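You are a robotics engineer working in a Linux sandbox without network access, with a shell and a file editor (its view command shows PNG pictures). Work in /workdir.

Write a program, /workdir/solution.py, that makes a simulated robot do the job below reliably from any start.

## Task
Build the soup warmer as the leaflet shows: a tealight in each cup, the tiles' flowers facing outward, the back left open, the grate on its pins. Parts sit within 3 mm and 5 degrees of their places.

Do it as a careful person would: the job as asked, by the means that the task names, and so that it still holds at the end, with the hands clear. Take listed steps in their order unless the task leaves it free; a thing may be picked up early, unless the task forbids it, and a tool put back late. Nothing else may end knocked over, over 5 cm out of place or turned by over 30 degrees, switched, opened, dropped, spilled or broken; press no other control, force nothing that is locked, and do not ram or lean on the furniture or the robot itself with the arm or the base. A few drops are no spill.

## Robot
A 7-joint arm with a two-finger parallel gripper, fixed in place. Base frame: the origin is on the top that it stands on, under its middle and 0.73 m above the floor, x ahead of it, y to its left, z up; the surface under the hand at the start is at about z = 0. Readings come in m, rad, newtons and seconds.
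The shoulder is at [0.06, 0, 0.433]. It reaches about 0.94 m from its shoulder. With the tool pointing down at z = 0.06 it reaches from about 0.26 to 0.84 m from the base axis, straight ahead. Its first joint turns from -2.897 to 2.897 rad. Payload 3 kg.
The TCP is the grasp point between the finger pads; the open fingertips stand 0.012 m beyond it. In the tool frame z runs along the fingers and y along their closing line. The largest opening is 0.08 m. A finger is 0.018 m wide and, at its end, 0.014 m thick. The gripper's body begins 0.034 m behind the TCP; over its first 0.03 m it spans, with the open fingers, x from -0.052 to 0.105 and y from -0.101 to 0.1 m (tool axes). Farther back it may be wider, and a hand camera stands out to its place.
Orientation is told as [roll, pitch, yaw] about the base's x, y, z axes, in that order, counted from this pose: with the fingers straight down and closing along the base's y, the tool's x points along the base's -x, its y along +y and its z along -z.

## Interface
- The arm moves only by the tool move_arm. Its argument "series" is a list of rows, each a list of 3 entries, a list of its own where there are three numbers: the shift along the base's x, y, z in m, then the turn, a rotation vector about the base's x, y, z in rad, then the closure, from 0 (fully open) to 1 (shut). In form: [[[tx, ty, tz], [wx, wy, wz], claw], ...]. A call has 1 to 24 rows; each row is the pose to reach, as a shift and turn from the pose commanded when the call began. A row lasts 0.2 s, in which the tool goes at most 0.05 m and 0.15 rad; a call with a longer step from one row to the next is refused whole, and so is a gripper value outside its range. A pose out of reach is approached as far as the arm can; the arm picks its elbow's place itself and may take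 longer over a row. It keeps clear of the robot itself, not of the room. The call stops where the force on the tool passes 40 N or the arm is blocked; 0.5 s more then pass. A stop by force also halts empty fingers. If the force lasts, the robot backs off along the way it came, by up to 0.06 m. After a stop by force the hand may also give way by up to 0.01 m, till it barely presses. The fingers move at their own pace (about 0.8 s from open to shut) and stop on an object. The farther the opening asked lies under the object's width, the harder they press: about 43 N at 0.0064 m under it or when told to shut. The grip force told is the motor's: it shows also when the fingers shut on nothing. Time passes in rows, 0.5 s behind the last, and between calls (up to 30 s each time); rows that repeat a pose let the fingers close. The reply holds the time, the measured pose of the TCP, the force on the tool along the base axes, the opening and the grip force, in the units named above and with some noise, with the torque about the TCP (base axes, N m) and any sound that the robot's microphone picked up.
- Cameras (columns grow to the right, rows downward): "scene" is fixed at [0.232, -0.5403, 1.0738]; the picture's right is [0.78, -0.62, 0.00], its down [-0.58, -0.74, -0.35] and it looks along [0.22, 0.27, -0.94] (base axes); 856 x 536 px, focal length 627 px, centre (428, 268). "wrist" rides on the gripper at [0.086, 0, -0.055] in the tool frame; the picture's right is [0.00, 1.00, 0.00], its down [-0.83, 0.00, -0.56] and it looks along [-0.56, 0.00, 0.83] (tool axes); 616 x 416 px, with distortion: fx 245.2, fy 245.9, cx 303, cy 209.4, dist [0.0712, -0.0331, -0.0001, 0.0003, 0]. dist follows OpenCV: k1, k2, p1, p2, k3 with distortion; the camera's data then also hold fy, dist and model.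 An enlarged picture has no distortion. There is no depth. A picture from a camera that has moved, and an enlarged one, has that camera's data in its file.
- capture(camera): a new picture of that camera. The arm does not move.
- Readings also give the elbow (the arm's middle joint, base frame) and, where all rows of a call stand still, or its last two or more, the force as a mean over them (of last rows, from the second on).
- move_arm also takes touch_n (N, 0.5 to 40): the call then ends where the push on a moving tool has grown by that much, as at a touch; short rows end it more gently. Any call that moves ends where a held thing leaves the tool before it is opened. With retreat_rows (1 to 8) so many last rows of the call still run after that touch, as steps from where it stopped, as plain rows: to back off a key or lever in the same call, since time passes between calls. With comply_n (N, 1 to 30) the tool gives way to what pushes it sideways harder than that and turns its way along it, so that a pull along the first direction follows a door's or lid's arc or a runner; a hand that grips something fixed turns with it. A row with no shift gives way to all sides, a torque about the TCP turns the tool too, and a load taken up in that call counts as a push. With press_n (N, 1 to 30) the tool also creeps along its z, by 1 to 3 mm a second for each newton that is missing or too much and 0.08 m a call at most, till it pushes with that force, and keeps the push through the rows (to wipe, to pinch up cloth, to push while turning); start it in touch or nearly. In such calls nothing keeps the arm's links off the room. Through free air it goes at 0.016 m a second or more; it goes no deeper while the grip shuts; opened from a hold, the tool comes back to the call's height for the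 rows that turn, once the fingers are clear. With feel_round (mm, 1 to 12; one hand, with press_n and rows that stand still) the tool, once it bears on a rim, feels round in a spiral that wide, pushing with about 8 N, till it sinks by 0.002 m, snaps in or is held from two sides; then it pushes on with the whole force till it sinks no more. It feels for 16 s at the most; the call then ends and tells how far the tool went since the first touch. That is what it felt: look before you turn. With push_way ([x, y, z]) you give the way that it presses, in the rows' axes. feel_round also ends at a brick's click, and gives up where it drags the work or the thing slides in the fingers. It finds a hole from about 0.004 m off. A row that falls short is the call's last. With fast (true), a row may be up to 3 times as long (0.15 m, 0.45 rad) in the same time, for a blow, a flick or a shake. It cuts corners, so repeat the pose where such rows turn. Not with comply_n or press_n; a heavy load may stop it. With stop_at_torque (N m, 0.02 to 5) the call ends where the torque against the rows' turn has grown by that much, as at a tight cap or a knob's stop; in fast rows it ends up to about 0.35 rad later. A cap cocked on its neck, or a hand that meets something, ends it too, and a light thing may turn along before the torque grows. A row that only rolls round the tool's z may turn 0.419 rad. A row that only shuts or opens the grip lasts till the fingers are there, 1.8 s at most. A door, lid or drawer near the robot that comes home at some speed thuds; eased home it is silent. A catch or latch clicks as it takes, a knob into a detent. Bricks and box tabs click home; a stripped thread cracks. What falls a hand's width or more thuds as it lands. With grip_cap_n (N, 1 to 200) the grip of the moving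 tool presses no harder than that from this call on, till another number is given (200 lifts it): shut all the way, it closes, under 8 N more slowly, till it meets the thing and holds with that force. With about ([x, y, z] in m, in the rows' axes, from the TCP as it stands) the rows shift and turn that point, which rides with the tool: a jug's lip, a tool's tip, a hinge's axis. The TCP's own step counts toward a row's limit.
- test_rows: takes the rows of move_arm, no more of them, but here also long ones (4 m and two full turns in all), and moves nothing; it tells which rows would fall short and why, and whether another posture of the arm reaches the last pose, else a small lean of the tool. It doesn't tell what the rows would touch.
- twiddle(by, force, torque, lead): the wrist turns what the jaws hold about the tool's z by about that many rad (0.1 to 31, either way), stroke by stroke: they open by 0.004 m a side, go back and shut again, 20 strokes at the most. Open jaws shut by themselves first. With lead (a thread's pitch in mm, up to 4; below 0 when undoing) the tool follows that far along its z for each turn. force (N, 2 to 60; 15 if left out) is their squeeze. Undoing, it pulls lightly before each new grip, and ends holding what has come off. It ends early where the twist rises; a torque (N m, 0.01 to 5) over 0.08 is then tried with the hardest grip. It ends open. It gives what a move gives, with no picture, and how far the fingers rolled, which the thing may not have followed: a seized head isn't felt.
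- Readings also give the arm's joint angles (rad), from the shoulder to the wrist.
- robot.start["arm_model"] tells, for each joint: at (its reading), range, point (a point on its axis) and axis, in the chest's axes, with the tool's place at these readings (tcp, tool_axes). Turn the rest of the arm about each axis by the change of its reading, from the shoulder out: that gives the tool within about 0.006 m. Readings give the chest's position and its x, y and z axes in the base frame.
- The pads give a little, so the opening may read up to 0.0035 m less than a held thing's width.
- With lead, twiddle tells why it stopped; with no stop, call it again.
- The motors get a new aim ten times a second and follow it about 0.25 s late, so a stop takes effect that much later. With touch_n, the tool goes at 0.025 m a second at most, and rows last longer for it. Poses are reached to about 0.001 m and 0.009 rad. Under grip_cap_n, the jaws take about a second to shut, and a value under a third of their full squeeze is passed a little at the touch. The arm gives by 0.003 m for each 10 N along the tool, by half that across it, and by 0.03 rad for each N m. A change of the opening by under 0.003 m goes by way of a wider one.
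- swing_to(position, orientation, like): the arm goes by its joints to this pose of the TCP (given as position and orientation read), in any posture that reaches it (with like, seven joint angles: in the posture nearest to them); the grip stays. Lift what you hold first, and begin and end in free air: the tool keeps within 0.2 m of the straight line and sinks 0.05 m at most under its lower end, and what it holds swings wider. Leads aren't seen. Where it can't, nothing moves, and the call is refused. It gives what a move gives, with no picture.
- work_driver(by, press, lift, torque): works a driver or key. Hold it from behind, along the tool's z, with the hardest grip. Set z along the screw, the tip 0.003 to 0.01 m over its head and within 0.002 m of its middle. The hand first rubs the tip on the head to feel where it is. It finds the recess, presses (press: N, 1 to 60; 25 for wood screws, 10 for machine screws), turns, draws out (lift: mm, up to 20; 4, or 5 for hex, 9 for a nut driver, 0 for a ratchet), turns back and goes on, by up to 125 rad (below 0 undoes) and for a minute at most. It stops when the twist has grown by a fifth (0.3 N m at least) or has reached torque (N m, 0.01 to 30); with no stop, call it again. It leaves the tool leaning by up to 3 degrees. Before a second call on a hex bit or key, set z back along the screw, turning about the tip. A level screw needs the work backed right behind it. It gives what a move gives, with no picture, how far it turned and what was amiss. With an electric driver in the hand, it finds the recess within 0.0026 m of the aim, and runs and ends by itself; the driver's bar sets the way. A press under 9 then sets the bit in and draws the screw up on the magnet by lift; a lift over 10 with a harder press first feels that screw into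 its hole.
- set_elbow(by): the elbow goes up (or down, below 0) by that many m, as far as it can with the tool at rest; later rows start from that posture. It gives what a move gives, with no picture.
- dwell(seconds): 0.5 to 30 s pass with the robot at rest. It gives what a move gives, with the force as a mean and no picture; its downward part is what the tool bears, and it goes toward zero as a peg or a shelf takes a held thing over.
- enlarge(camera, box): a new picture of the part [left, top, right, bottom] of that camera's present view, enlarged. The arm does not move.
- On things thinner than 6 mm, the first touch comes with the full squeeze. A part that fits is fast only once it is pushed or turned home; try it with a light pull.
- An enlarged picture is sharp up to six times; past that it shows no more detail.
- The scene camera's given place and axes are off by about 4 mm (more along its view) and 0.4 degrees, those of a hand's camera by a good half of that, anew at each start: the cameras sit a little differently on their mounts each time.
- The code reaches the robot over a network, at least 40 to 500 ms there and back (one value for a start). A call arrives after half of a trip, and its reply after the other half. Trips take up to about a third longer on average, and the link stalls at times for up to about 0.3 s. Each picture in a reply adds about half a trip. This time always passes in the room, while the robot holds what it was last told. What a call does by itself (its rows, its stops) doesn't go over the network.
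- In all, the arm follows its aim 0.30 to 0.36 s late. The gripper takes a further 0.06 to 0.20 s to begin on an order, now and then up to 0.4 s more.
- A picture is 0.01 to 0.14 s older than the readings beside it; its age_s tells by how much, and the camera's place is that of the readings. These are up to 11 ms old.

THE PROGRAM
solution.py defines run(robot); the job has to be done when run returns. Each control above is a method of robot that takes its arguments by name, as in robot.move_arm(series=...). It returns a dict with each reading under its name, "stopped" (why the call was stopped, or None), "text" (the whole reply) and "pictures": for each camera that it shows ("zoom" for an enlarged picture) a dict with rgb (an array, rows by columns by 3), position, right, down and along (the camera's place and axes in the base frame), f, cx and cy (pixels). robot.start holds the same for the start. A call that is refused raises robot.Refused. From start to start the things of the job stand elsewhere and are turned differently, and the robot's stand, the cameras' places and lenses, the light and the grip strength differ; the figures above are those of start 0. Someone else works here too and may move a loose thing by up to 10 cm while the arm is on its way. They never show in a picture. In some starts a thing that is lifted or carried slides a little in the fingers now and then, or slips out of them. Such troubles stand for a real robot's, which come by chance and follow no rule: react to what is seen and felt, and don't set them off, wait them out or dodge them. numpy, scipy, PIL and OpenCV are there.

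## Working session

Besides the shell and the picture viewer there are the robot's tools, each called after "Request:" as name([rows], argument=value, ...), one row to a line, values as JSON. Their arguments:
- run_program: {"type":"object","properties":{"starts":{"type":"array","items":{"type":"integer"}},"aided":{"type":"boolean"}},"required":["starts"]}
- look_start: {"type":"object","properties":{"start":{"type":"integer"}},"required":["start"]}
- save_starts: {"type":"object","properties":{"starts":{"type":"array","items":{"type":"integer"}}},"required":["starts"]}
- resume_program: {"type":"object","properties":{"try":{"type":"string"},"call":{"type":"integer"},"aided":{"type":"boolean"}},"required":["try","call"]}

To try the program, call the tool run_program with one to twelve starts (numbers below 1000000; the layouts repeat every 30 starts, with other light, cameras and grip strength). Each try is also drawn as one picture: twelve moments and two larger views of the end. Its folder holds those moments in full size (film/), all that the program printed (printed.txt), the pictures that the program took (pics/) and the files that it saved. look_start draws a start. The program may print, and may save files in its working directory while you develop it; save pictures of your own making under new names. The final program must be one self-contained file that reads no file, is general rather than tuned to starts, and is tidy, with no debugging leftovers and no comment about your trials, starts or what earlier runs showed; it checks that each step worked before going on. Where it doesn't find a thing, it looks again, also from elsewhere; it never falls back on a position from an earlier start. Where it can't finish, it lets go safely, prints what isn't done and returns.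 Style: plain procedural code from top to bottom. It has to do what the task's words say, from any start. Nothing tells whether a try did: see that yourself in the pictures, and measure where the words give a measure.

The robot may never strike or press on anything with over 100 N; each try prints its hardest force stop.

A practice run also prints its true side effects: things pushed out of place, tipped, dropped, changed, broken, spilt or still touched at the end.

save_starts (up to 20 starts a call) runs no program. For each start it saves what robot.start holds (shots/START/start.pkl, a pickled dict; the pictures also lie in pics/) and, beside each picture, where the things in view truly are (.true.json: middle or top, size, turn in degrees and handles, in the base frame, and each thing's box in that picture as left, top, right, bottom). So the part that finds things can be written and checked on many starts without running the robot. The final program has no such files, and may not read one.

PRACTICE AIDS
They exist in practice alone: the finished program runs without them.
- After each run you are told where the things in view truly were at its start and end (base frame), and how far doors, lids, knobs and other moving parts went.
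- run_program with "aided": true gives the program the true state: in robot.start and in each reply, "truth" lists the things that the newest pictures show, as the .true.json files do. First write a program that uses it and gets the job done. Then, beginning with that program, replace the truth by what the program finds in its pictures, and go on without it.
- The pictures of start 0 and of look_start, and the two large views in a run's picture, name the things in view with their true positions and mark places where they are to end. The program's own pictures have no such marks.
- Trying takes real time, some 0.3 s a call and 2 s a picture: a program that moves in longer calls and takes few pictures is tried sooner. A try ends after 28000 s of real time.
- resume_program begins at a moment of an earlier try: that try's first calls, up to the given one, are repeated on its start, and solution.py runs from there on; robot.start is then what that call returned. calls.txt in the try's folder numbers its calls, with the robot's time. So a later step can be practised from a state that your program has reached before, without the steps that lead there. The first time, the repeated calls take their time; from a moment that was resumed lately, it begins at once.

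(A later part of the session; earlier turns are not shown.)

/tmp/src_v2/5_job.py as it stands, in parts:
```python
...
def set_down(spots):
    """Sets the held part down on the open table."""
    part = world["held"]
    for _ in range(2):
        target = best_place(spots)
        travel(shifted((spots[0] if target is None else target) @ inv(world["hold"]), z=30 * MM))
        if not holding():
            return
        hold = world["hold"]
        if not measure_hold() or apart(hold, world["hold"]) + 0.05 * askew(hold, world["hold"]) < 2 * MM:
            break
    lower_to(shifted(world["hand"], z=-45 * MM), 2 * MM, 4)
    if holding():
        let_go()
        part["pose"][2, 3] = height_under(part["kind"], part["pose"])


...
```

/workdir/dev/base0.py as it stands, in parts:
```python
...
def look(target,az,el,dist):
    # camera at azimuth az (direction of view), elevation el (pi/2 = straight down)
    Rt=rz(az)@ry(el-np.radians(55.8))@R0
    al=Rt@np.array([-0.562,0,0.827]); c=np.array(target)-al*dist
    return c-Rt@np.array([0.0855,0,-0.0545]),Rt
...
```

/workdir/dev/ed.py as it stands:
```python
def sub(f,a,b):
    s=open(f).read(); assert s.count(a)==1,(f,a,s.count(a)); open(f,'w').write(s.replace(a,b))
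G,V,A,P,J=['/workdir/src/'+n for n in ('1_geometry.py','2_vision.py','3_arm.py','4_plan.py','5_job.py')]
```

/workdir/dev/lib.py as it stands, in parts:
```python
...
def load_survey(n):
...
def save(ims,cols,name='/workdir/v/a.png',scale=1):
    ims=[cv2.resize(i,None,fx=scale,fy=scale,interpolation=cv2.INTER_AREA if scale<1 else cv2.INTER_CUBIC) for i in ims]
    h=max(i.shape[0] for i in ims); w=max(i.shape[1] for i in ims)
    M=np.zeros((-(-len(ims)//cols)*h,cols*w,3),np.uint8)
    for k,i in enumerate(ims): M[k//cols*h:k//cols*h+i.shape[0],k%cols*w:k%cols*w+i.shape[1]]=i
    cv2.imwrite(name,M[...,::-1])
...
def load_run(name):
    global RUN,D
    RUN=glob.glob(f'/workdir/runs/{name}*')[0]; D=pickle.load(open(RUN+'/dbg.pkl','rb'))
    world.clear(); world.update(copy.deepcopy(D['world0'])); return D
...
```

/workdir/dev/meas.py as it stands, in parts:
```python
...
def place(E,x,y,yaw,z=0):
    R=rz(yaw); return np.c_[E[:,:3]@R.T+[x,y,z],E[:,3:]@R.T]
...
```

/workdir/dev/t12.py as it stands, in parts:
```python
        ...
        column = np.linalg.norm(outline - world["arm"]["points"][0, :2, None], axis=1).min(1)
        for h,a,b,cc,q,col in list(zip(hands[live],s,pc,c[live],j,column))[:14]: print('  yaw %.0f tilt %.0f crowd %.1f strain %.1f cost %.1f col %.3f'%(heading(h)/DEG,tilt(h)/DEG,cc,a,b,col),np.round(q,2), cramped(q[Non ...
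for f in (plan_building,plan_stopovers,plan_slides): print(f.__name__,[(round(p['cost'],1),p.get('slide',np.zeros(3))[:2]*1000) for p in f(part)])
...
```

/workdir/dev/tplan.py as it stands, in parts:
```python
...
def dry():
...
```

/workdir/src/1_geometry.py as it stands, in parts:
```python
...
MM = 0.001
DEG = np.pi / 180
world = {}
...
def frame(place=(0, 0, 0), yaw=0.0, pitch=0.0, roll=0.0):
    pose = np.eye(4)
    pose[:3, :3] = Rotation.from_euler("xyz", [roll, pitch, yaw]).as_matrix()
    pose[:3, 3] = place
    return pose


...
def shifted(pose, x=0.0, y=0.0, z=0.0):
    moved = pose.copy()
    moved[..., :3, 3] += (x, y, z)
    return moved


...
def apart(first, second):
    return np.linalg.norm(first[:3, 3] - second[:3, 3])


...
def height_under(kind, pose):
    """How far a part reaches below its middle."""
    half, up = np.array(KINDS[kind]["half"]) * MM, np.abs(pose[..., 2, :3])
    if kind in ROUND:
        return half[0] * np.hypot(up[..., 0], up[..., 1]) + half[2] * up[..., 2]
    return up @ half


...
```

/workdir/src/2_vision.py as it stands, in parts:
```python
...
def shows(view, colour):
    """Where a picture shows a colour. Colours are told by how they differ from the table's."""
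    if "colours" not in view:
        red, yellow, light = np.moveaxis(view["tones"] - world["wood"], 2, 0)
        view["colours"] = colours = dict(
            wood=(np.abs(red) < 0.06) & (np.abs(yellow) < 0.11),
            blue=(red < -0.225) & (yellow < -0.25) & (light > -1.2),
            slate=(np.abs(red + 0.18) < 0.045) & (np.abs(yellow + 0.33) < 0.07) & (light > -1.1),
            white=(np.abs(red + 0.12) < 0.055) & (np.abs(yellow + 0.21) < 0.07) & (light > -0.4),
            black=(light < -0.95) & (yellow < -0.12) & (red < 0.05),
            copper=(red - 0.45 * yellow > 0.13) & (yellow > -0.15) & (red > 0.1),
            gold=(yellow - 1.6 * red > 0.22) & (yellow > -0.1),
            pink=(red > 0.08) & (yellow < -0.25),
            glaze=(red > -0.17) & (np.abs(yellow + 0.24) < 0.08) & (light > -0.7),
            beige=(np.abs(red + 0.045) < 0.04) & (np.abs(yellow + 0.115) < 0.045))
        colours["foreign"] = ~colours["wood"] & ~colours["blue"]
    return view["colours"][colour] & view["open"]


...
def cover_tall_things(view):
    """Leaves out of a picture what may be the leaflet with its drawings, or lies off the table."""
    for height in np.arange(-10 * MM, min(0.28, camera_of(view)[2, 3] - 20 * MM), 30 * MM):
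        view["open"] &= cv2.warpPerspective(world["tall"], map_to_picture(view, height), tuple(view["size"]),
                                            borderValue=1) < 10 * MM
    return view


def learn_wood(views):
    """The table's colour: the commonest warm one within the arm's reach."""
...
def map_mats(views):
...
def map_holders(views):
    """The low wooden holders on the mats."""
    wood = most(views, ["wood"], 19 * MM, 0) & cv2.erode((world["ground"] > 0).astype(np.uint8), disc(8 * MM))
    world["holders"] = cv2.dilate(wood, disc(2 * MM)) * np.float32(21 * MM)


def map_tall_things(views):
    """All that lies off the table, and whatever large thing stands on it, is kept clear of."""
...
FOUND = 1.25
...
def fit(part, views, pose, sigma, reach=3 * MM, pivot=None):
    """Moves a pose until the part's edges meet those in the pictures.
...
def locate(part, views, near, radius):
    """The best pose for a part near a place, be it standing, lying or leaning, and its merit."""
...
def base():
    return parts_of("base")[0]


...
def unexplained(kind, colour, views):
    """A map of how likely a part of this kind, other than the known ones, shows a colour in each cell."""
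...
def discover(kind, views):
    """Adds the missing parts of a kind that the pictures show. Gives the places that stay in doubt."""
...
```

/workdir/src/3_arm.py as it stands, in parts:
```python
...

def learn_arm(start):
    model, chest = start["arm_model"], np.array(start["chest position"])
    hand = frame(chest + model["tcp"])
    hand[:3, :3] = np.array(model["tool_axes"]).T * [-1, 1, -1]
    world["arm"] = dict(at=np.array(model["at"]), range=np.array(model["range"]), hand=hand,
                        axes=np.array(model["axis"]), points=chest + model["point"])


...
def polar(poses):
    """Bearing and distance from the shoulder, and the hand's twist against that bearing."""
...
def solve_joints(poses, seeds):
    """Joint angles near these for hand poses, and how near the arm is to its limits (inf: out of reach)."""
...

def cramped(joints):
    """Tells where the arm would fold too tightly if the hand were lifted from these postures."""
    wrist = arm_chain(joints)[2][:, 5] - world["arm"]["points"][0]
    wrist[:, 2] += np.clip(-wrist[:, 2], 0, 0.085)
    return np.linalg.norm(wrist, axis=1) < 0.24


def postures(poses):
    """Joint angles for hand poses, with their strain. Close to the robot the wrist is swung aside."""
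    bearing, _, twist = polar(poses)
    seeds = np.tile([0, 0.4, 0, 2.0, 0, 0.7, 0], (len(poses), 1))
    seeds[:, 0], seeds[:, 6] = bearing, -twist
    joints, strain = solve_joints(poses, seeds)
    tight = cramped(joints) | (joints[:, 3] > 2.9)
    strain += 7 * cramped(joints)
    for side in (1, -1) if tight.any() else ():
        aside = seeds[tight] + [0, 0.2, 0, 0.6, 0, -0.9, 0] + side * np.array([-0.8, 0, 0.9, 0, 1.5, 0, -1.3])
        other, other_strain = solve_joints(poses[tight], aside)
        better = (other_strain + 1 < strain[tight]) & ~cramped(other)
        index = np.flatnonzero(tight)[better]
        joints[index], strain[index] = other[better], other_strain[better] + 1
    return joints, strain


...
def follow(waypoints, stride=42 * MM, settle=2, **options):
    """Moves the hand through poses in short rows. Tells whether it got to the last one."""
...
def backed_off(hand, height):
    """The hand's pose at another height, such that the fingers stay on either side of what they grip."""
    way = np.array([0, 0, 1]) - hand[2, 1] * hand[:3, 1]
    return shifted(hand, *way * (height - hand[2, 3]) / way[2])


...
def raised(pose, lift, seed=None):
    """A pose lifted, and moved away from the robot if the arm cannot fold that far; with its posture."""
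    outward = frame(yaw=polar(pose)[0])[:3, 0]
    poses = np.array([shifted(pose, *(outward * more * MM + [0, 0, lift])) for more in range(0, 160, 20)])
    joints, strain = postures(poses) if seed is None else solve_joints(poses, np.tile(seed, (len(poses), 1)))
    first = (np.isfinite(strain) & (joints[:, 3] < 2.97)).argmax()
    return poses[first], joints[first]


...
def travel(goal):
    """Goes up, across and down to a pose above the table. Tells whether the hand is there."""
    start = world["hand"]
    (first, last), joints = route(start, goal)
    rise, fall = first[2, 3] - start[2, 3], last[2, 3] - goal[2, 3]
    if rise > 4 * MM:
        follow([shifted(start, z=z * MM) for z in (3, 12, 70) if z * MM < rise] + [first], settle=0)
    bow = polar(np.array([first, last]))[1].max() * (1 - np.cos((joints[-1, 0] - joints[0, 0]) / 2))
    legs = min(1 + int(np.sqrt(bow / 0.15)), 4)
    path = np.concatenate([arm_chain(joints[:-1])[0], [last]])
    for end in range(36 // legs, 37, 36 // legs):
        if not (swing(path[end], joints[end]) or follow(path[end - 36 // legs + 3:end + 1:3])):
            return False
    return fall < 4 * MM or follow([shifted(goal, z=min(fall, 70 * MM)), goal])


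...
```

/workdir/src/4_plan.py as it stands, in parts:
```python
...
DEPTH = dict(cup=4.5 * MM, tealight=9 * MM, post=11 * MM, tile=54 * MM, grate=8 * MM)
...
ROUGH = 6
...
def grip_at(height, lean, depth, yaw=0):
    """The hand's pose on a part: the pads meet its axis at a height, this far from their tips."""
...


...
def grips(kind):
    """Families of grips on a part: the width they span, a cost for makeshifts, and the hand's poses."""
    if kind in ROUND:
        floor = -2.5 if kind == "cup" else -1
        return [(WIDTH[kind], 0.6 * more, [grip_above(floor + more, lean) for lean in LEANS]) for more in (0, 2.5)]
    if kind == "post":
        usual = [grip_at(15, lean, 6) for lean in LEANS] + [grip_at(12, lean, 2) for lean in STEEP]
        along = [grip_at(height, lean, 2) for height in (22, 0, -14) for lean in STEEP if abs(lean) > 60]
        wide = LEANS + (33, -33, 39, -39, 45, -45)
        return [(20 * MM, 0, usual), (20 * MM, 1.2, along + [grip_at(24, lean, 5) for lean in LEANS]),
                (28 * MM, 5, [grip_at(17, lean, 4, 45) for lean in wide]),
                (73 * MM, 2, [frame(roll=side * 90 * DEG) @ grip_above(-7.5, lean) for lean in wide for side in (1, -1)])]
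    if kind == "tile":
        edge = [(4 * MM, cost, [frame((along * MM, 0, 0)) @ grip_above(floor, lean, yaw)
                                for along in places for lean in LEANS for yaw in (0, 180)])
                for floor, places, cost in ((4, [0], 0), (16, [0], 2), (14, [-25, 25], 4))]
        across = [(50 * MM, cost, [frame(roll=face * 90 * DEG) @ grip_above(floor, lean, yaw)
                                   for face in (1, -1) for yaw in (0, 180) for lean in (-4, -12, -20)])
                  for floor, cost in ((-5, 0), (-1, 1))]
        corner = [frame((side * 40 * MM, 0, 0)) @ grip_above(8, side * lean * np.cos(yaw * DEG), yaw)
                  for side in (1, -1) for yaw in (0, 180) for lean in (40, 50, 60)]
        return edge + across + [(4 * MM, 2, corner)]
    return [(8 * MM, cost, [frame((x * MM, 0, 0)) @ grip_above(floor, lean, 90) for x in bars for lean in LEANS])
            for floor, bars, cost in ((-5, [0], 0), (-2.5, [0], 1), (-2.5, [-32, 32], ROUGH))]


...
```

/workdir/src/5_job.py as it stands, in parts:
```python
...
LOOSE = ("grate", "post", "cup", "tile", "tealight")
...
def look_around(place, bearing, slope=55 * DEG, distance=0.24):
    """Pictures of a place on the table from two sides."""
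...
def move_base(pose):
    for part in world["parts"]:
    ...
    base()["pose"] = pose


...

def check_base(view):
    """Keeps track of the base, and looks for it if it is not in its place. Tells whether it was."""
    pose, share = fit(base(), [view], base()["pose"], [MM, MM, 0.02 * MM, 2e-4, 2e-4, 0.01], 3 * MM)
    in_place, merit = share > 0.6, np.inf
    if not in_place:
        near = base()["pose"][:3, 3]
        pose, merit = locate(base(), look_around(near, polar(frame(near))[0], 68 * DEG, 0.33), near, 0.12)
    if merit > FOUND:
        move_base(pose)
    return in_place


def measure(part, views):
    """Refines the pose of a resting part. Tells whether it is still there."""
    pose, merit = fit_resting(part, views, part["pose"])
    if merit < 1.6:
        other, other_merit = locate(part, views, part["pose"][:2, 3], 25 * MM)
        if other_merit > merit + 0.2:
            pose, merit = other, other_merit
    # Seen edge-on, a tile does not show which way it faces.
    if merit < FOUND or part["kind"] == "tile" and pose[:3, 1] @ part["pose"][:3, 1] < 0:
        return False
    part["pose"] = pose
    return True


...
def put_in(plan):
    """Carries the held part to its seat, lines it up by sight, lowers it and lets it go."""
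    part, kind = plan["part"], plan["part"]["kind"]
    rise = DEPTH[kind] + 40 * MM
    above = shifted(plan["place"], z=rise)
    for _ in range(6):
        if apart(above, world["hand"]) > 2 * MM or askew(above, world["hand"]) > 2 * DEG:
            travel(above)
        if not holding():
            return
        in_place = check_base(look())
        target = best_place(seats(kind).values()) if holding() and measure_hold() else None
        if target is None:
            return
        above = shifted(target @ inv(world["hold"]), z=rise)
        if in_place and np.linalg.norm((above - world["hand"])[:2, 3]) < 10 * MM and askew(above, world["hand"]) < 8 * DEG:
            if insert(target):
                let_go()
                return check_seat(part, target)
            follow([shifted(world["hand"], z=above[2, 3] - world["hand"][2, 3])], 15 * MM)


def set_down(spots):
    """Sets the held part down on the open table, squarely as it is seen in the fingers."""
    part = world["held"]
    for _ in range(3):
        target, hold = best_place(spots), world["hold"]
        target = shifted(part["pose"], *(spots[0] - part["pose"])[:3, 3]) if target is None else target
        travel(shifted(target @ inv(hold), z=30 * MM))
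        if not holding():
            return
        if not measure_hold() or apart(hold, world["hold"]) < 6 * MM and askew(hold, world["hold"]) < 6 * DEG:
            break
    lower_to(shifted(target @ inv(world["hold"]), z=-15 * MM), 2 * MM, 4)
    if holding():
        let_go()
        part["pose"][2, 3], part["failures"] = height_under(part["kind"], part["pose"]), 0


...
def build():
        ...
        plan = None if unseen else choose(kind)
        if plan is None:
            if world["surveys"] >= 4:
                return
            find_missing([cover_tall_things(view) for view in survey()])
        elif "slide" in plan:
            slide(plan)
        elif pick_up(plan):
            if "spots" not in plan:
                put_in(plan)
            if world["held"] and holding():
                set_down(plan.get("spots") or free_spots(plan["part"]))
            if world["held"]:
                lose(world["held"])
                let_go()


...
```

View /workdir/runs/021_start170/film.png

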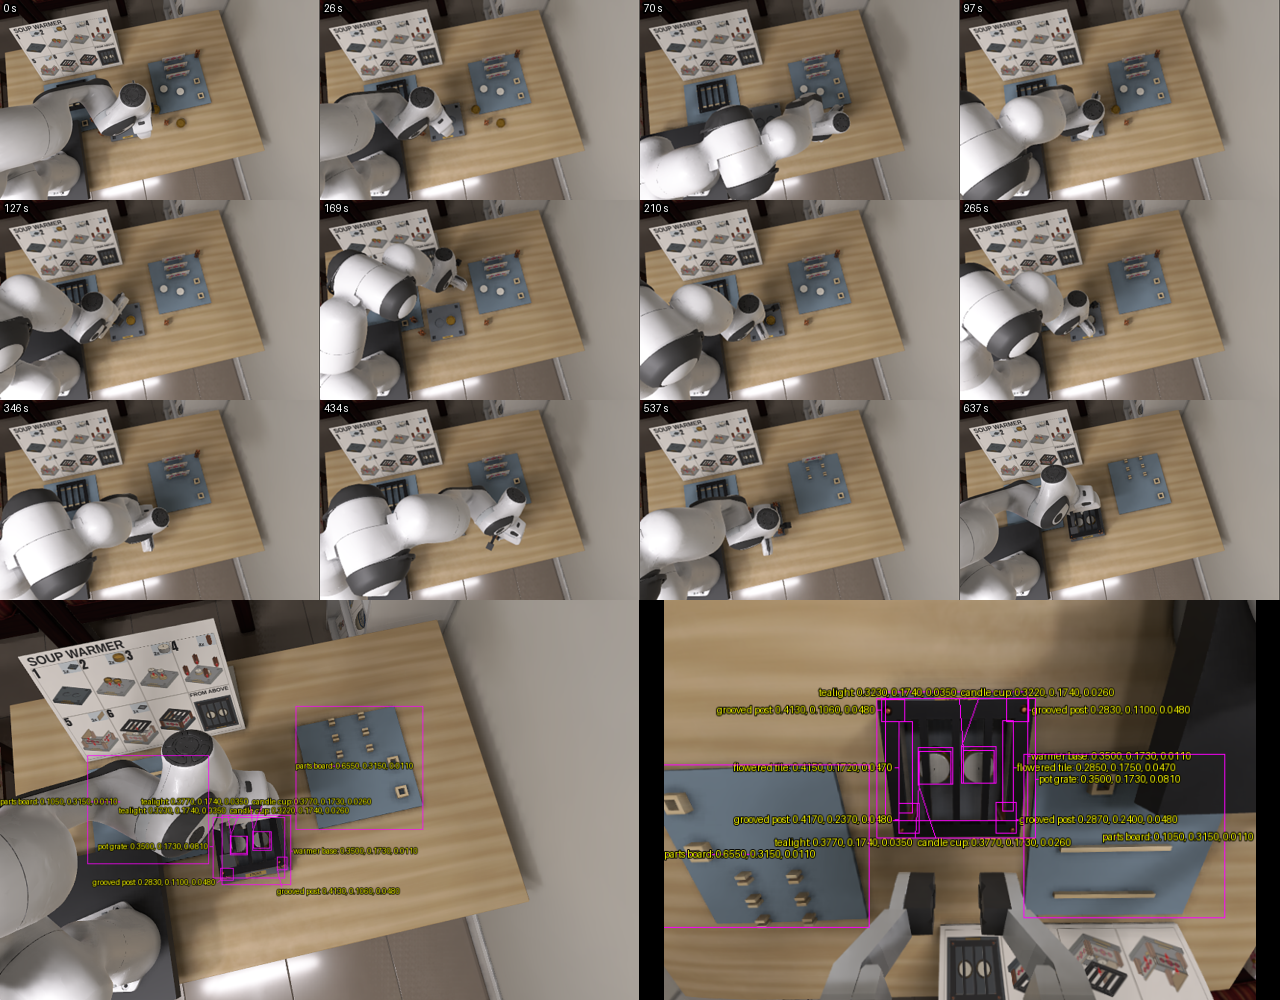

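```bash
cd /workdir; cp -r src /tmp/src_v8; python3 - <<'E'
exec(open('/workdir/dev/ed.py').read())
s=open(J).read()
a=s.index('def check_base'); b=s.index('def measure(part')
s=s[:a]+'''def check_base(view):
    """Keeps track of the base. Tells whether a picture shows it in its place."""
    pose, share = fit(base(), [view], base()["pose"], [MM, MM, 0.02 * MM, 2e-4, 2e-4, 0.01], 3 * MM)
    if share > 0.6:
        move_base(pose)
    return share > 0.6


def find_base():
    """Looks for the base from two sides, around its last place. Tells whether it was found."""
    near = base()["pose"][:3, 3]
    pose, merit = locate(base(), look_around(near, polar(frame(near))[0], 68 * DEG, 0.33), near, 0.12)
    if merit > FOUND:
        move_base(pose)
    return merit > FOUND


'''+s[b:]
open(J,'w').write(s)
sub(J,'''    above = shifted(plan["place"], z=rise)
''','''    above, just_found = shifted(plan["place"], z=rise), False
''')
sub(J,'''        in_place = check_base(look())
''','''        in_place = check_base(look()) or just_found
        just_found = not in_place and find_base()
''')
sub(J,'''        part["pose"][2, 3], part["failures"] = height_under(part["kind"], part["pose"]), 0
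''','''        part["pose"][2, 3] = height_under(part["kind"], part["pose"])
''')
sub(J,'''            if "spots" not in plan:
                put_in(plan)
''','''            if "spots" in plan:
                plan["part"]["failures"] = 0
            else:
                put_in(plan)
''')
sub(A,'''    rise, fall = first[2, 3] - start[2, 3], last[2, 3] - goal[2, 3]
''','''    rise, fall = first[2, 3] - start[2, 3], min(last[2, 3] - goal[2, 3], 70 * MM)
''')
sub(A,'''    return fall < 4 * MM or follow([shifted(goal, z=min(fall, 70 * MM)), goal])''','''    return apart(last, goal) < 4 * MM or follow([shifted(goal, z=fall), goal])''')
sub(V,"beige=(np.abs(red + 0.045) < 0.04) & (np.abs(yellow + 0.115) < 0.045))","beige=(np.abs(red + 0.03) < 0.055) & (np.abs(yellow + 0.11) < 0.05))")
sub(P,"(28 * MM, 5, [grip_at(17","(28 * MM, ROUGH, [grip_at(17")
E
cat > dev/t22.py <<'E'
exec(open('/workdir/dev/tplan.py').read().split("if __name__")[0])
load_run('021_start160'); rng=np.random.default_rng(0); N=1500
P=np.array([frame(world['arm']['points'][0]*[1,1,0]+r*frame(yaw=b)[:3,0]+[0,0,z],y,p) for r,b,z,y,p in zip(rng.uniform(.17,.34,N),rng.uniform(-1,1.2,N),rng.uniform(.03,.25,N),rng.uniform(-np.pi,np.pi,N),rng.uniform(-.46,.46,N))])
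t0=time.time(); j,s=postures(P); print('time',time.time()-t0)
ok=lambda j,s: np.isfinite(s)&(j[:,3]<2.97)
print('now feasible',np.isfinite(s).mean(),'ok',ok(j,s).mean(),'uncramped',(s<7).mean())
bearing,_,twist=polar(P); seeds=np.tile([0,.4,0,2.,0,.7,0],(N,1)); seeds[:,0],seeds[:,6]=bearing,-twist
res={}
for name,c,d in (('std',[0]*7,[0]*7),('a',[0,.2,0,.6,0,-.9,0],[-.8,0,.9,0,1.5,0,-1.3]),('b',[0,0,0,.8,0,-1,0],[-.9,0,1.2,0,1.9,0,-1.0]),('c',[0,-.2,0,.8,0,-.7,0],[-.4,0,.4,0,1.5,0,-1.3]),('d',[0,0,0,.7,0,-1.1,0],[-1,0,1.1,0,2.2,0,-1.7]),('e',[0,.2,0,.6,0,-1,0],[-1.2,0,1.3,0,1.8,0,-1.0])):
    R=[solve_joints(P,seeds+c+side*np.array(d)) for side in (1,-1)]
    res[name]=(np.any([ok(*r) for r in R],0),np.any([np.isfinite(r[1])&~cramped(r[0]) for r in R],0))
    print(name,[(res[name][k]|res['std'][k]).mean().round(3) for k in (0,1)])
print('all',[np.any([r[k] for r in res.values()],0).mean() for k in (0,1)])
E
python3 dev/t22.py
```

```text
time 1.7257070541381836
now feasible 0.41133333333333333 ok 0.38866666666666666 uncramped 0.31066666666666665
std [np.float64(0.315), np.float64(0.185)]
a [np.float64(0.425), np.float64(0.312)]
b [np.float64(0.453), np.float64(0.349)]
c [np.float64(0.632), np.float64(0.519)]
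d [np.float64(0.64), np.float64(0.561)]
e [np.float64(0.356), np.float64(0.235)]
all [np.float64(0.7773333333333333), np.float64(0.6926666666666667)]
```

```bash
cd /workdir; cat >> dev/t22.py <<'E'
np.set_printoptions(precision=2)
cands={}
for a1 in (0,-.4,-.8):
  for q5 in (1.4,1.8,2.2):
    for q7 in (-1.3,-1.9):
      c=[0,0,0,.7,0,-.9,0]; d=[a1,0,-a1*1.1,0,q5,0,q7]
      R=[solve_joints(P[:500],seeds[:500]+c+side*np.array(d)) for side in (1,-1)]
      good=[np.isfinite(r[1])&~cramped(r[0]) for r in R]; g=np.any(good,0); cands[a1,q5,q7]=g
      Q=np.vstack([(r[0]-seeds[:500]*[1,0,0,0,0,0,1])[k]*[s,1,s,1,s,1,s] for r,k,s in zip(R,good,(1,-1))])
      print(a1,q5,q7,(g|res['std'][1][:500]).mean(),(g|res['std'][1][:500]|res['a'][1][:500]).mean(),np.median(Q,0),Q.std(0),np.median(np.concatenate([r[1][k] for r,k in zip(R,good)])).round(2))
E
python3 dev/t22.py | tail -18
```

```text
0 1.4 -1.3 0.436 0.482 [ 0.32  0.41 -0.13  2.75  1.15  0.23 -0.86] [0.57 0.3  0.54 0.11 0.62 0.45 0.59] 0.69
0 1.4 -1.9 0.51 0.554 [ 0.31  0.41 -0.15  2.74  1.54  0.2  -1.26] [0.5  0.27 0.51 0.11 0.69 0.44 0.65] 0.72
0 1.8 -1.3 0.668 0.69 [ 0.26  0.46 -0.01  2.69  2.21  0.04 -1.86] [0.61 0.24 0.49 0.13 0.41 0.34 0.43] 0.98
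0 1.8 -1.9 0.714 0.726 [ 0.09  0.49  0.15  2.67  2.28 -0.19 -1.99] [0.72 0.25 0.56 0.14 0.29 0.32 0.37] 1.06
0 2.2 -1.3 0.71 0.724 [ 0.19  0.49  0.04  2.65  2.33 -0.1  -1.97] [0.6  0.24 0.46 0.16 0.33 0.33 0.39] 1.04
0 2.2 -1.9 0.738 0.75 [ 0.16  0.51  0.15  2.63  2.4  -0.2  -2.11] [0.64 0.23 0.47 0.16 0.22 0.29 0.34] 1.12
-0.4 1.4 -1.3 0.37 0.41 [-0.1   0.35  0.23  2.77  1.02  0.2  -0.81] [0.61 0.3  0.58 0.11 0.68 0.44 0.63] 0.78
-0.4 1.4 -1.9 0.438 0.46 [-0.24  0.35  0.4   2.74  1.55  0.11 -1.33] [0.49 0.28 0.53 0.12 0.76 0.46 0.72] 0.99
-0.4 1.8 -1.3 0.65 0.662 [-0.17  0.47  0.39  2.7   2.18 -0.06 -1.93] [0.64 0.24 0.56 0.12 0.38 0.32 0.37] 1.14
-0.4 1.8 -1.9 0.704 0.714 [-0.14  0.49  0.44  2.69  2.21 -0.19 -2.  ] [0.73 0.24 0.6  0.12 0.31 0.29 0.35] 1.18
-0.4 2.2 -1.3 0.746 0.758 [-0.15  0.48  0.39  2.66  2.31 -0.22 -2.11] [0.72 0.23 0.58 0.13 0.29 0.29 0.35] 1.16
-0.4 2.2 -1.9 0.77 0.782 [-0.19  0.49  0.43  2.64  2.36 -0.23 -2.18] [0.75 0.23 0.59 0.14 0.23 0.26 0.33] 1.21
-0.8 1.4 -1.3 0.334 0.36 [-0.54  0.29  0.55  2.78  0.75  0.27 -0.6 ] [0.64 0.35 0.61 0.11 0.63 0.45 0.6 ] 0.81
-0.8 1.4 -1.9 0.338 0.366 [-0.74  0.28  0.84  2.8   1.06  0.21 -1.06] [0.48 0.35 0.52 0.1  0.73 0.5  0.7 ] 0.99
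-0.8 1.8 -1.3 0.51 0.532 [-0.5   0.54  0.69  2.72  2.06  0.   -1.91] [0.71 0.22 0.62 0.11 0.45 0.31 0.4 ] 1.28
-0.8 1.8 -1.9 0.588 0.61 [-0.36  0.53  0.6   2.71  2.15 -0.05 -1.97] [0.79 0.23 0.68 0.12 0.36 0.28 0.35] 1.22
-0.8 2.2 -1.3 0.654 0.666 [-0.49  0.53  0.66  2.69  2.22 -0.26 -2.07] [0.74 0.22 0.64 0.14 0.31 0.27 0.34] 1.29
-0.8 2.2 -1.9 0.694 0.704 [-0.42  0.51  0.62  2.67  2.27 -0.24 -2.11] [0.77 0.23 0.65 0.14 0.26 0.24 0.33] 1.2
```

```bash
cd /workdir; python3 - <<'E'
exec(open('/workdir/dev/ed.py').read())
sub(A,'''    for side in (1, -1) if tight.any() else ():
        aside = seeds[tight] + [0, 0.2, 0, 0.6, 0, -0.9, 0] + side * np.array([-0.8, 0, 0.9, 0, 1.5, 0, -1.3])
        other, other_strain = solve_joints(poses[tight], aside)
        better = (other_strain + 1 < strain[tight]) & ~cramped(other)
        index = np.flatnonzero(tight)[better]
        joints[index], strain[index] = other[better], other_strain[better] + 1
''','''    for change in ASIDE if tight.any() else ():
        other, other_strain = solve_joints(poses[tight], seeds[tight] + change)
        other_strain += 1 + 0.2 * other[:, 4] ** 2 + 7 * cramped(other)
        better = other_strain < strain[tight]
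        index = np.flatnonzero(tight)[better]
        joints[index], strain[index] = other[better], other_strain[better]
''')
sub(A,'''def learn_arm(start):''','''# Changes of the joint angles that swing the wrist aside, by less and by more.
ASIDE = [(side * shoulder, 0.2, -1.1 * side * shoulder, 0.6, side * wrist, -0.9, -0.87 * side * wrist)
         for shoulder, wrist in ((-0.8, 1.5), (-0.4, 2.2)) for side in (1, -1)]


def learn_arm(start):''')
E
cat > dev/t23.py <<'E'
# dry plan of whole job from world0 of runs, with posture + arrival check
exec(open('/workdir/dev/tplan.py').read().split("if __name__")[0])
_choose=choose
def choose(kind):
    plan=_choose(kind)
    if plan:
        part=plan['part']; pick=part['pose']@plan['grip']; o=[]
        for h,z in ((pick,part['pose'][2,3]+height_under(kind,part['pose'])+.08),(plan['place'],plan['place'][2,3]+DEPTH[kind]+.04)):
            h2=backed_off(h,z); j,s=postures(np.array([h,h2])); top,j2=raised(h2,0)
            o.append('%.1f,%.1f%s'%(j[0,4],j2[4],'!%.0f'%(apart(top,h2)*1000) if apart(top,h2)>.001 else '') if abs(j[:,4]).max()>1 or apart(top,h2)>.001 else '')
        if any(o): print('    ',kind,'%.1f'%plan['cost'],'q5',o)
    return plan
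for run in sys.argv[1:]:
    load_run(run); t0=time.time(); print(run,dry(),'%.0fs'%(time.time()-t0))
E
(python3 dev/t23.py 021_start160 021_start170 021_start176 021_start173 > /tmp/o1 &  python3 dev/t23.py 018_start92 020_start132 016_start107 012_start31 021_start161 > /tmp/o2; wait); cat /tmp/o1 /tmp/o2 | cut -c1-330
```

```text
     post 8.8 q5 ['', '-1.0,-0.7']
     post 10.7 q5 ['-2.4,-2.2', '']
     tile 2.2 q5 ['', '-1.4,-2.5']
021_start160 cu0.1 t6/6 | cu0.4 t12/12 | te0.1 t6/6 | te0.5 t12/12 | po8.8 t32/32 SLIDE[-25.   0.] | po10.7 t6/6 SPOT | po3.7 t20/70 | po0.1 t0/0 | po0.9 t19/19 | po1.6 t26/26 | ti0.2 t0/0 | ti0.5 t12/12 | ti2.2 t12/12 | gr0.7 t12/12 33s
021_start170 cu0.0 t0/0 | cu0.3 t12/12 | te0.1 t6/6 | te0.4 t12/12 | po0.0 t0/0 | po1.1 t19/19 | po1.4 t26/26 | po5.1 t26/26 SPOT | po1.2 t26/26 | ti0.2 t0/0 | ti0.6 t12/12 | ti1.1 t19/19 | gr0.5 t12/12 29s
     post 14.2 q5 ['', '-0.0,-1.8']
021_start176 cu0.0 t0/0 | cu0.2 t12/12 | te0.0 t0/0 | te0.3 t6/6 | po0.0 t0/0 | po0.1 t0/0 | po2.7 t42/42 | po14.2 t56/56 | ti0.2 t0/0 | ti0.5 t12/12 | ti0.7 t12/12 | gr0.7 t19/19 32s
     tile 1.8 q5 ['', '1.1,2.5']
021_start173 cu0.0 t0/0 | cu0.3 t6/6 | te0.1 t0/0 | te0.5 t19/19 | po0.0 t0/0 | po0.1 t6/6 | po1.9 t35/35 | po2.6 t42/42 | ti0.2 t6/6 | ti0.3 t0/0 | ti1.8 t12/12 | gr0.7 t19/19 38s
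     cup 0.5 q5 ['', '0.0,2.2']
018_start92 cu0.1 t6/6 | cu0.5 t6/6 | te0.3 t6/6 | te0.6 t12/12 | po0.0 t0/0 | po0.3 t12/12 | po2.6 t42/42 | po6.9 t56/56 | ti0.3 t6/6 | ti1.1 t19/19 | ti1.1 t19/19 | gr0.9 t6/6 23s
     post 2.9 q5 ['-2.4,-2.3', '']
020_start132 cu0.0 t0/0 | cu0.2 t0/0 | te0.0 t0/0 | te0.0 t0/0 | po0.0 t0/0 | po0.0 t1/0 | po0.9 t19/19 | po2.9 t0/0 | ti0.2 t0/0 | ti0.2 t0/0 | ti0.1 t0/0 | gr0.0 t0/0 23s
     post 5.0 q5 ['', '-0.2,-1.1']
016_start107 cu0.0 t0/0 | cu0.0 t0/0 | te0.0 t0/0 | te0.2 t0/0 | po0.0 t0/0 | po1.2 t19/19 | po6.5 t52/52 SLIDE[ 67.6 -18.1] | po10.6 t33/33 SPOT | po5.0 t26/64 | po4.3 t6/6 | ti0.2 t0/0 | ti0.2 t0/0 | ti0.1 t0/0 | gr0.1 t0/0 33s
012_start31 cu0.0 t0/0 | cu0.0 t0/0 | te0.0 t0/0 | te0.3 t6/6 | po6.3 t20/70 | po0.0 t0/0 | po0.0 t0/0 | po0.4 t12/12 | ti0.2 t0/0 | ti0.3 t6/6 | ti0.7 t19/19 | gr0.0 t0/0 24s
021_start161 cu0.0 t0/0 | cu0.2 t0/0 | te0.0 t0/0 | te0.3 t12/12 | po0.0 t0/0 | po0.3 t12/12 | po0.6 t19/19 | po0.7 t19/19 | ti0.2 t0/0 | ti0.2 t0/0 | ti0.1 t0/0 | gr0.0 t0/0 30s
```

```bash
cd /workdir; python3 - <<'E'
exec(open('/workdir/dev/ed.py').read())
sub(A,'def cramped(joints):','def cramped(joints, lift):')
sub(A,'np.clip(-wrist[:, 2], 0, 0.085)','np.clip(-wrist[:, 2], 0, lift)')
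sub(A,'def postures(poses):','def postures(poses, lift=85 * MM):')
sub(A,'''    tight = cramped(joints) | (joints[:, 3] > 2.9)
    strain += 7 * cramped(joints)''','''    tight = cramped(joints, lift) | (joints[:, 3] > 2.9)
    strain += 7 * cramped(joints, lift)''')
sub(A,'7 * cramped(other)','7 * cramped(other, lift)')
sub(A,'''    joints, strain = postures(poses) if seed is None else solve_joints(poses, np.tile(seed, (len(poses), 1)))
''','''    if seed is None:
        joints, strain = postures(poses, 10 * MM)
    else:
        joints, strain = solve_joints(poses, np.tile(seed, (len(poses), 1)))
''')
E
sed -i 's/cramped(q\[None\])/cramped(q[None],.085)/' dev/t12.py
(python3 dev/t23.py 021_start160 021_start176 021_start173 > /tmp/o1 &  python3 dev/t23.py 018_start92 020_start132 016_start107 > /tmp/o2; wait); cat /tmp/o1 /tmp/o2 | cut -c1-230; cat dev/tfind.py | head -30
```

```text
     post 8.8 q5 ['', '-1.0,-0.7']
     post 10.7 q5 ['-2.4,-2.2', '']
     tile 2.2 q5 ['', '-1.4,-2.5']
021_start160 cu0.1 t6/6 | cu0.4 t12/12 | te0.1 t6/6 | te0.5 t12/12 | po8.8 t32/32 SLIDE[-25.   0.] | po10.7 t6/6 SPOT | po3.7 t20/70 | po0.1 t0/0 | po0.9 t19/19 | po1.6 t26/26 | ti0.2 t0/0 | ti0.5 t12/12 | ti2.2 t12/12 | gr0.7 t12
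     post 14.2 q5 ['', '-0.0,-1.8']
021_start176 cu0.0 t0/0 | cu0.2 t12/12 | te0.0 t0/0 | te0.3 t6/6 | po0.0 t0/0 | po0.1 t0/0 | po2.7 t42/42 | po14.2 t56/56 | ti0.2 t0/0 | ti0.5 t12/12 | ti0.7 t12/12 | gr0.7 t19/19 37s
     tile 1.8 q5 ['', '1.1,2.5']
021_start173 cu0.0 t0/0 | cu0.3 t6/6 | te0.1 t0/0 | te0.5 t19/19 | po0.0 t0/0 | po0.1 t6/6 | po1.9 t35/35 | po2.6 t42/42 | ti0.2 t6/6 | ti0.3 t0/0 | ti1.8 t12/12 | gr0.7 t19/19 34s
     cup 0.5 q5 ['', '0.0,0.0']
018_start92 cu0.1 t6/6 | cu0.5 t6/6 | te0.3 t6/6 | te0.6 t12/12 | po0.0 t0/0 | po0.3 t12/12 | po2.6 t42/42 | po6.9 t56/56 | ti0.3 t6/6 | ti1.1 t19/19 | ti1.1 t19/19 | gr0.9 t6/6 39s
     post 2.9 q5 ['-2.4,-2.3', '']
020_start132 cu0.0 t0/0 | cu0.2 t0/0 | te0.0 t0/0 | te0.0 t0/0 | po0.0 t0/0 | po0.0 t1/0 | po0.9 t19/19 | po2.9 t0/0 | ti0.2 t0/0 | ti0.2 t0/0 | ti0.1 t0/0 | gr0.0 t0/0 29s
     post 5.0 q5 ['', '-0.2,-1.1']
016_start107 cu0.0 t0/0 | cu0.0 t0/0 | te0.0 t0/0 | te0.2 t0/0 | po0.0 t0/0 | po1.2 t19/19 | po6.5 t52/52 SLIDE[ 67.6 -18.1] | po10.6 t33/33 SPOT | po5.0 t26/64 | po4.3 t6/6 | ti0.2 t0/0 | ti0.2 t0/0 | ti0.1 t0/0 | gr0.1 t0/0 40s
# redo the discovery on the survey pictures of recorded runs
exec(open('/workdir/dev/lib.py').read())
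def err(p,T):
    ts=[t for t in T if p['kind'] in t['name']]
    t=min(ts,key=lambda t:np.linalg.norm(t['centre']-p['pose'][:3,3]))
    per=360 if p['kind']=='base' else 360/KINDS[p['kind']]['alike']
    if p['kind']=='tile' or t['tilt']>45: per=180
    e=(p['pose'][:3,3]-t['centre'])*1000; ey=0 if per==15 else (heading(p['pose'])/DEG-t['yaw']+per/2)%per-per/2
    return e,ey,tilt(p['pose'])/DEG-t['tilt']
if __name__=='__main__':
  for run in sys.argv[1:]:
    load_run(run); recalibrate(); world['parts']=[]; world['chance']=np.random.default_rng(0); t0=time.time()
    ns=sorted(D['pics'])[:7]; views=[get_view(n,tall=True) for n in ns]
    T=list({(t['name'],*np.round(np.array(t['centre'])*30)):t for n in ns for t in D['tr'][n] or []}.values())
    discover('base',views); o=''
    for k in LOOSE:
        d=discover(k,views)
        if missing(k): o+=' MISS %s %d %s'%(k,missing(k),np.round(np.array(d)*1000).astype(int).tolist())
    for p in world['parts']:
        e,ey,et=err(p,T)
        if np.linalg.norm(e)>3 or abs(ey)>2.5 or abs(et)>5: o+=' %s(%.0f %.0f %.0f y%.0f t%.0f)'%(p['kind'],*e,ey,et)
    print(run,len(world['parts']),'%.0fs'%(time.time()-t0),o)
```

```bash
cd /workdir; cat > /tmp/a.py <<'E'
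exec(open('/workdir/dev/lib.py').read())
ims=[]
for n in (0,9,12,13,14,17,21,24):
    V,T=load_survey(n); world['chance']=np.random.default_rng(0)
    learn_wood(V); map_mats(V); discover('base',V); map_tall_things(V); map_holders(V); V=[cover_tall_things(v) for v in V]
    o=[]
    for v in V:
        red,yel,_=np.moveaxis(v['tones']-world['wood'],2,0)
        w=(shows(v,'wood')|shows(v,'beige')).sum()+1
        o.append([(((np.abs(red+.045)<.04)&(np.abs(yel+.115)<.045))&v['open']).sum()/w,shows(v,'beige').sum()/w])
    for k in LOOSE: d=discover(k,V)
    L=unexplained('tile','beige',V)
    print(n,(np.mean(o,0)*100),len(world['parts']),'beige clue max %.2f'%L.max(),(L>.15).sum())
    im=V[2]['rgb'].copy(); im[shows(V[2],'beige')]=(255,0,0); ims.append(im)
save(ims,4,scale=.7)
E
python3 /tmp/a.py
```

```text
0 [5.6 8. ] 12 beige clue max 0.33 448
9 [4.7 7.1] 13 beige clue max 0.17 40
12 [2.6 4.1] 12 beige clue max -0.13 0
13 [2.9 4.6] 12 beige clue max 0.06 0
14 [3.9 5.4] 13 beige clue max 0.10 0
17 [2.6 3.8] 10 beige clue max -0.19 0
21 [4.3 5.9] 12 beige clue max 0.14 0
24 [1.9 2.8] 12 beige clue max -0.12 0
```

View /workdir/v/a.png

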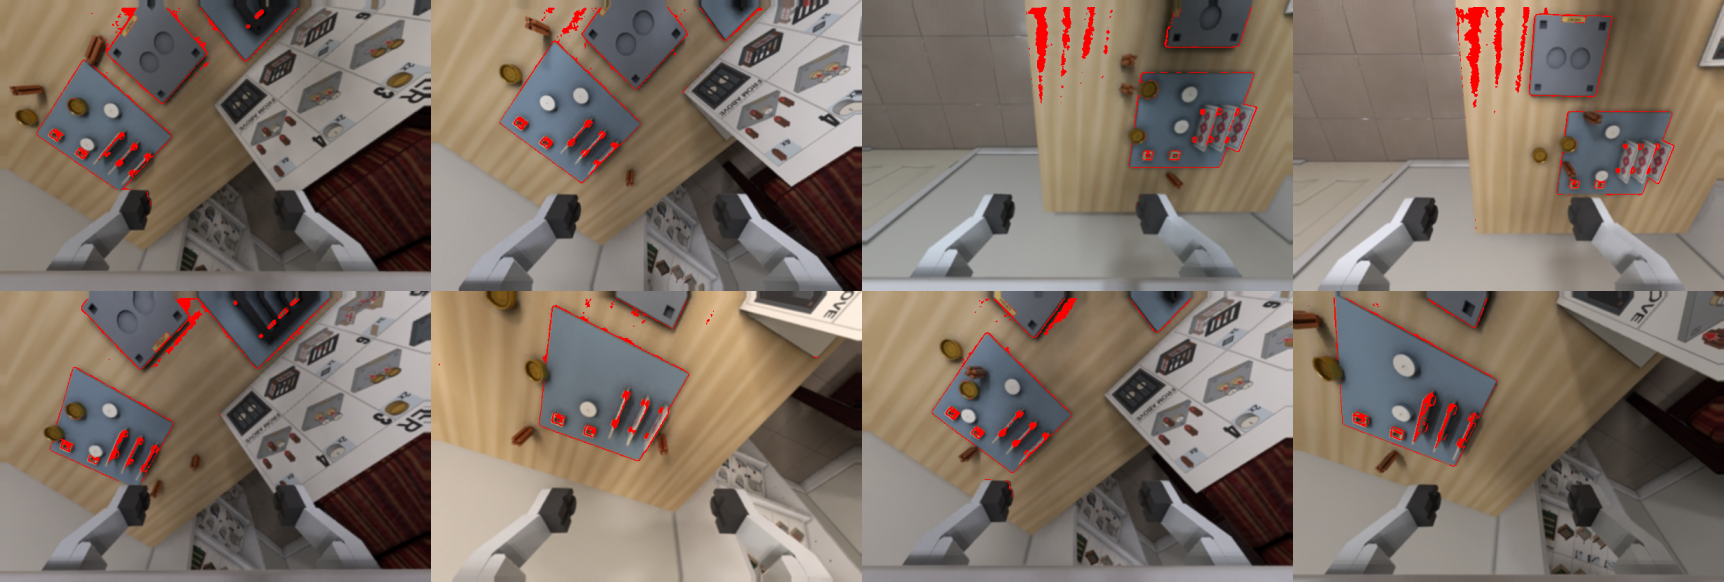

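```bash
cd /workdir && dev/build.sh && wc -l solution.py src/*.py && python -c "import ast;ast.parse(open('solution.py').read())" && ls runs | tail -5; cat dev/build.sh
```

```text
1860 solution.py
  1860 solution.py
   296 src/1_geometry.py
   578 src/2_vision.py
   293 src/3_arm.py
   172 src/4_plan.py
   385 src/5_job.py
  3584 total
021_start175
021_start176
021_start177
021_start178
021_start179
#!/bin/bash
# dev/build.sh [final]
cd /workdir
cat src/*.py > solution.py
[ "$1" = final ] || cat dev/dbg.py $2 >> solution.py
python3 -m py_compile solution.py && wc -l solution.py; rm -rf __pycache__
```

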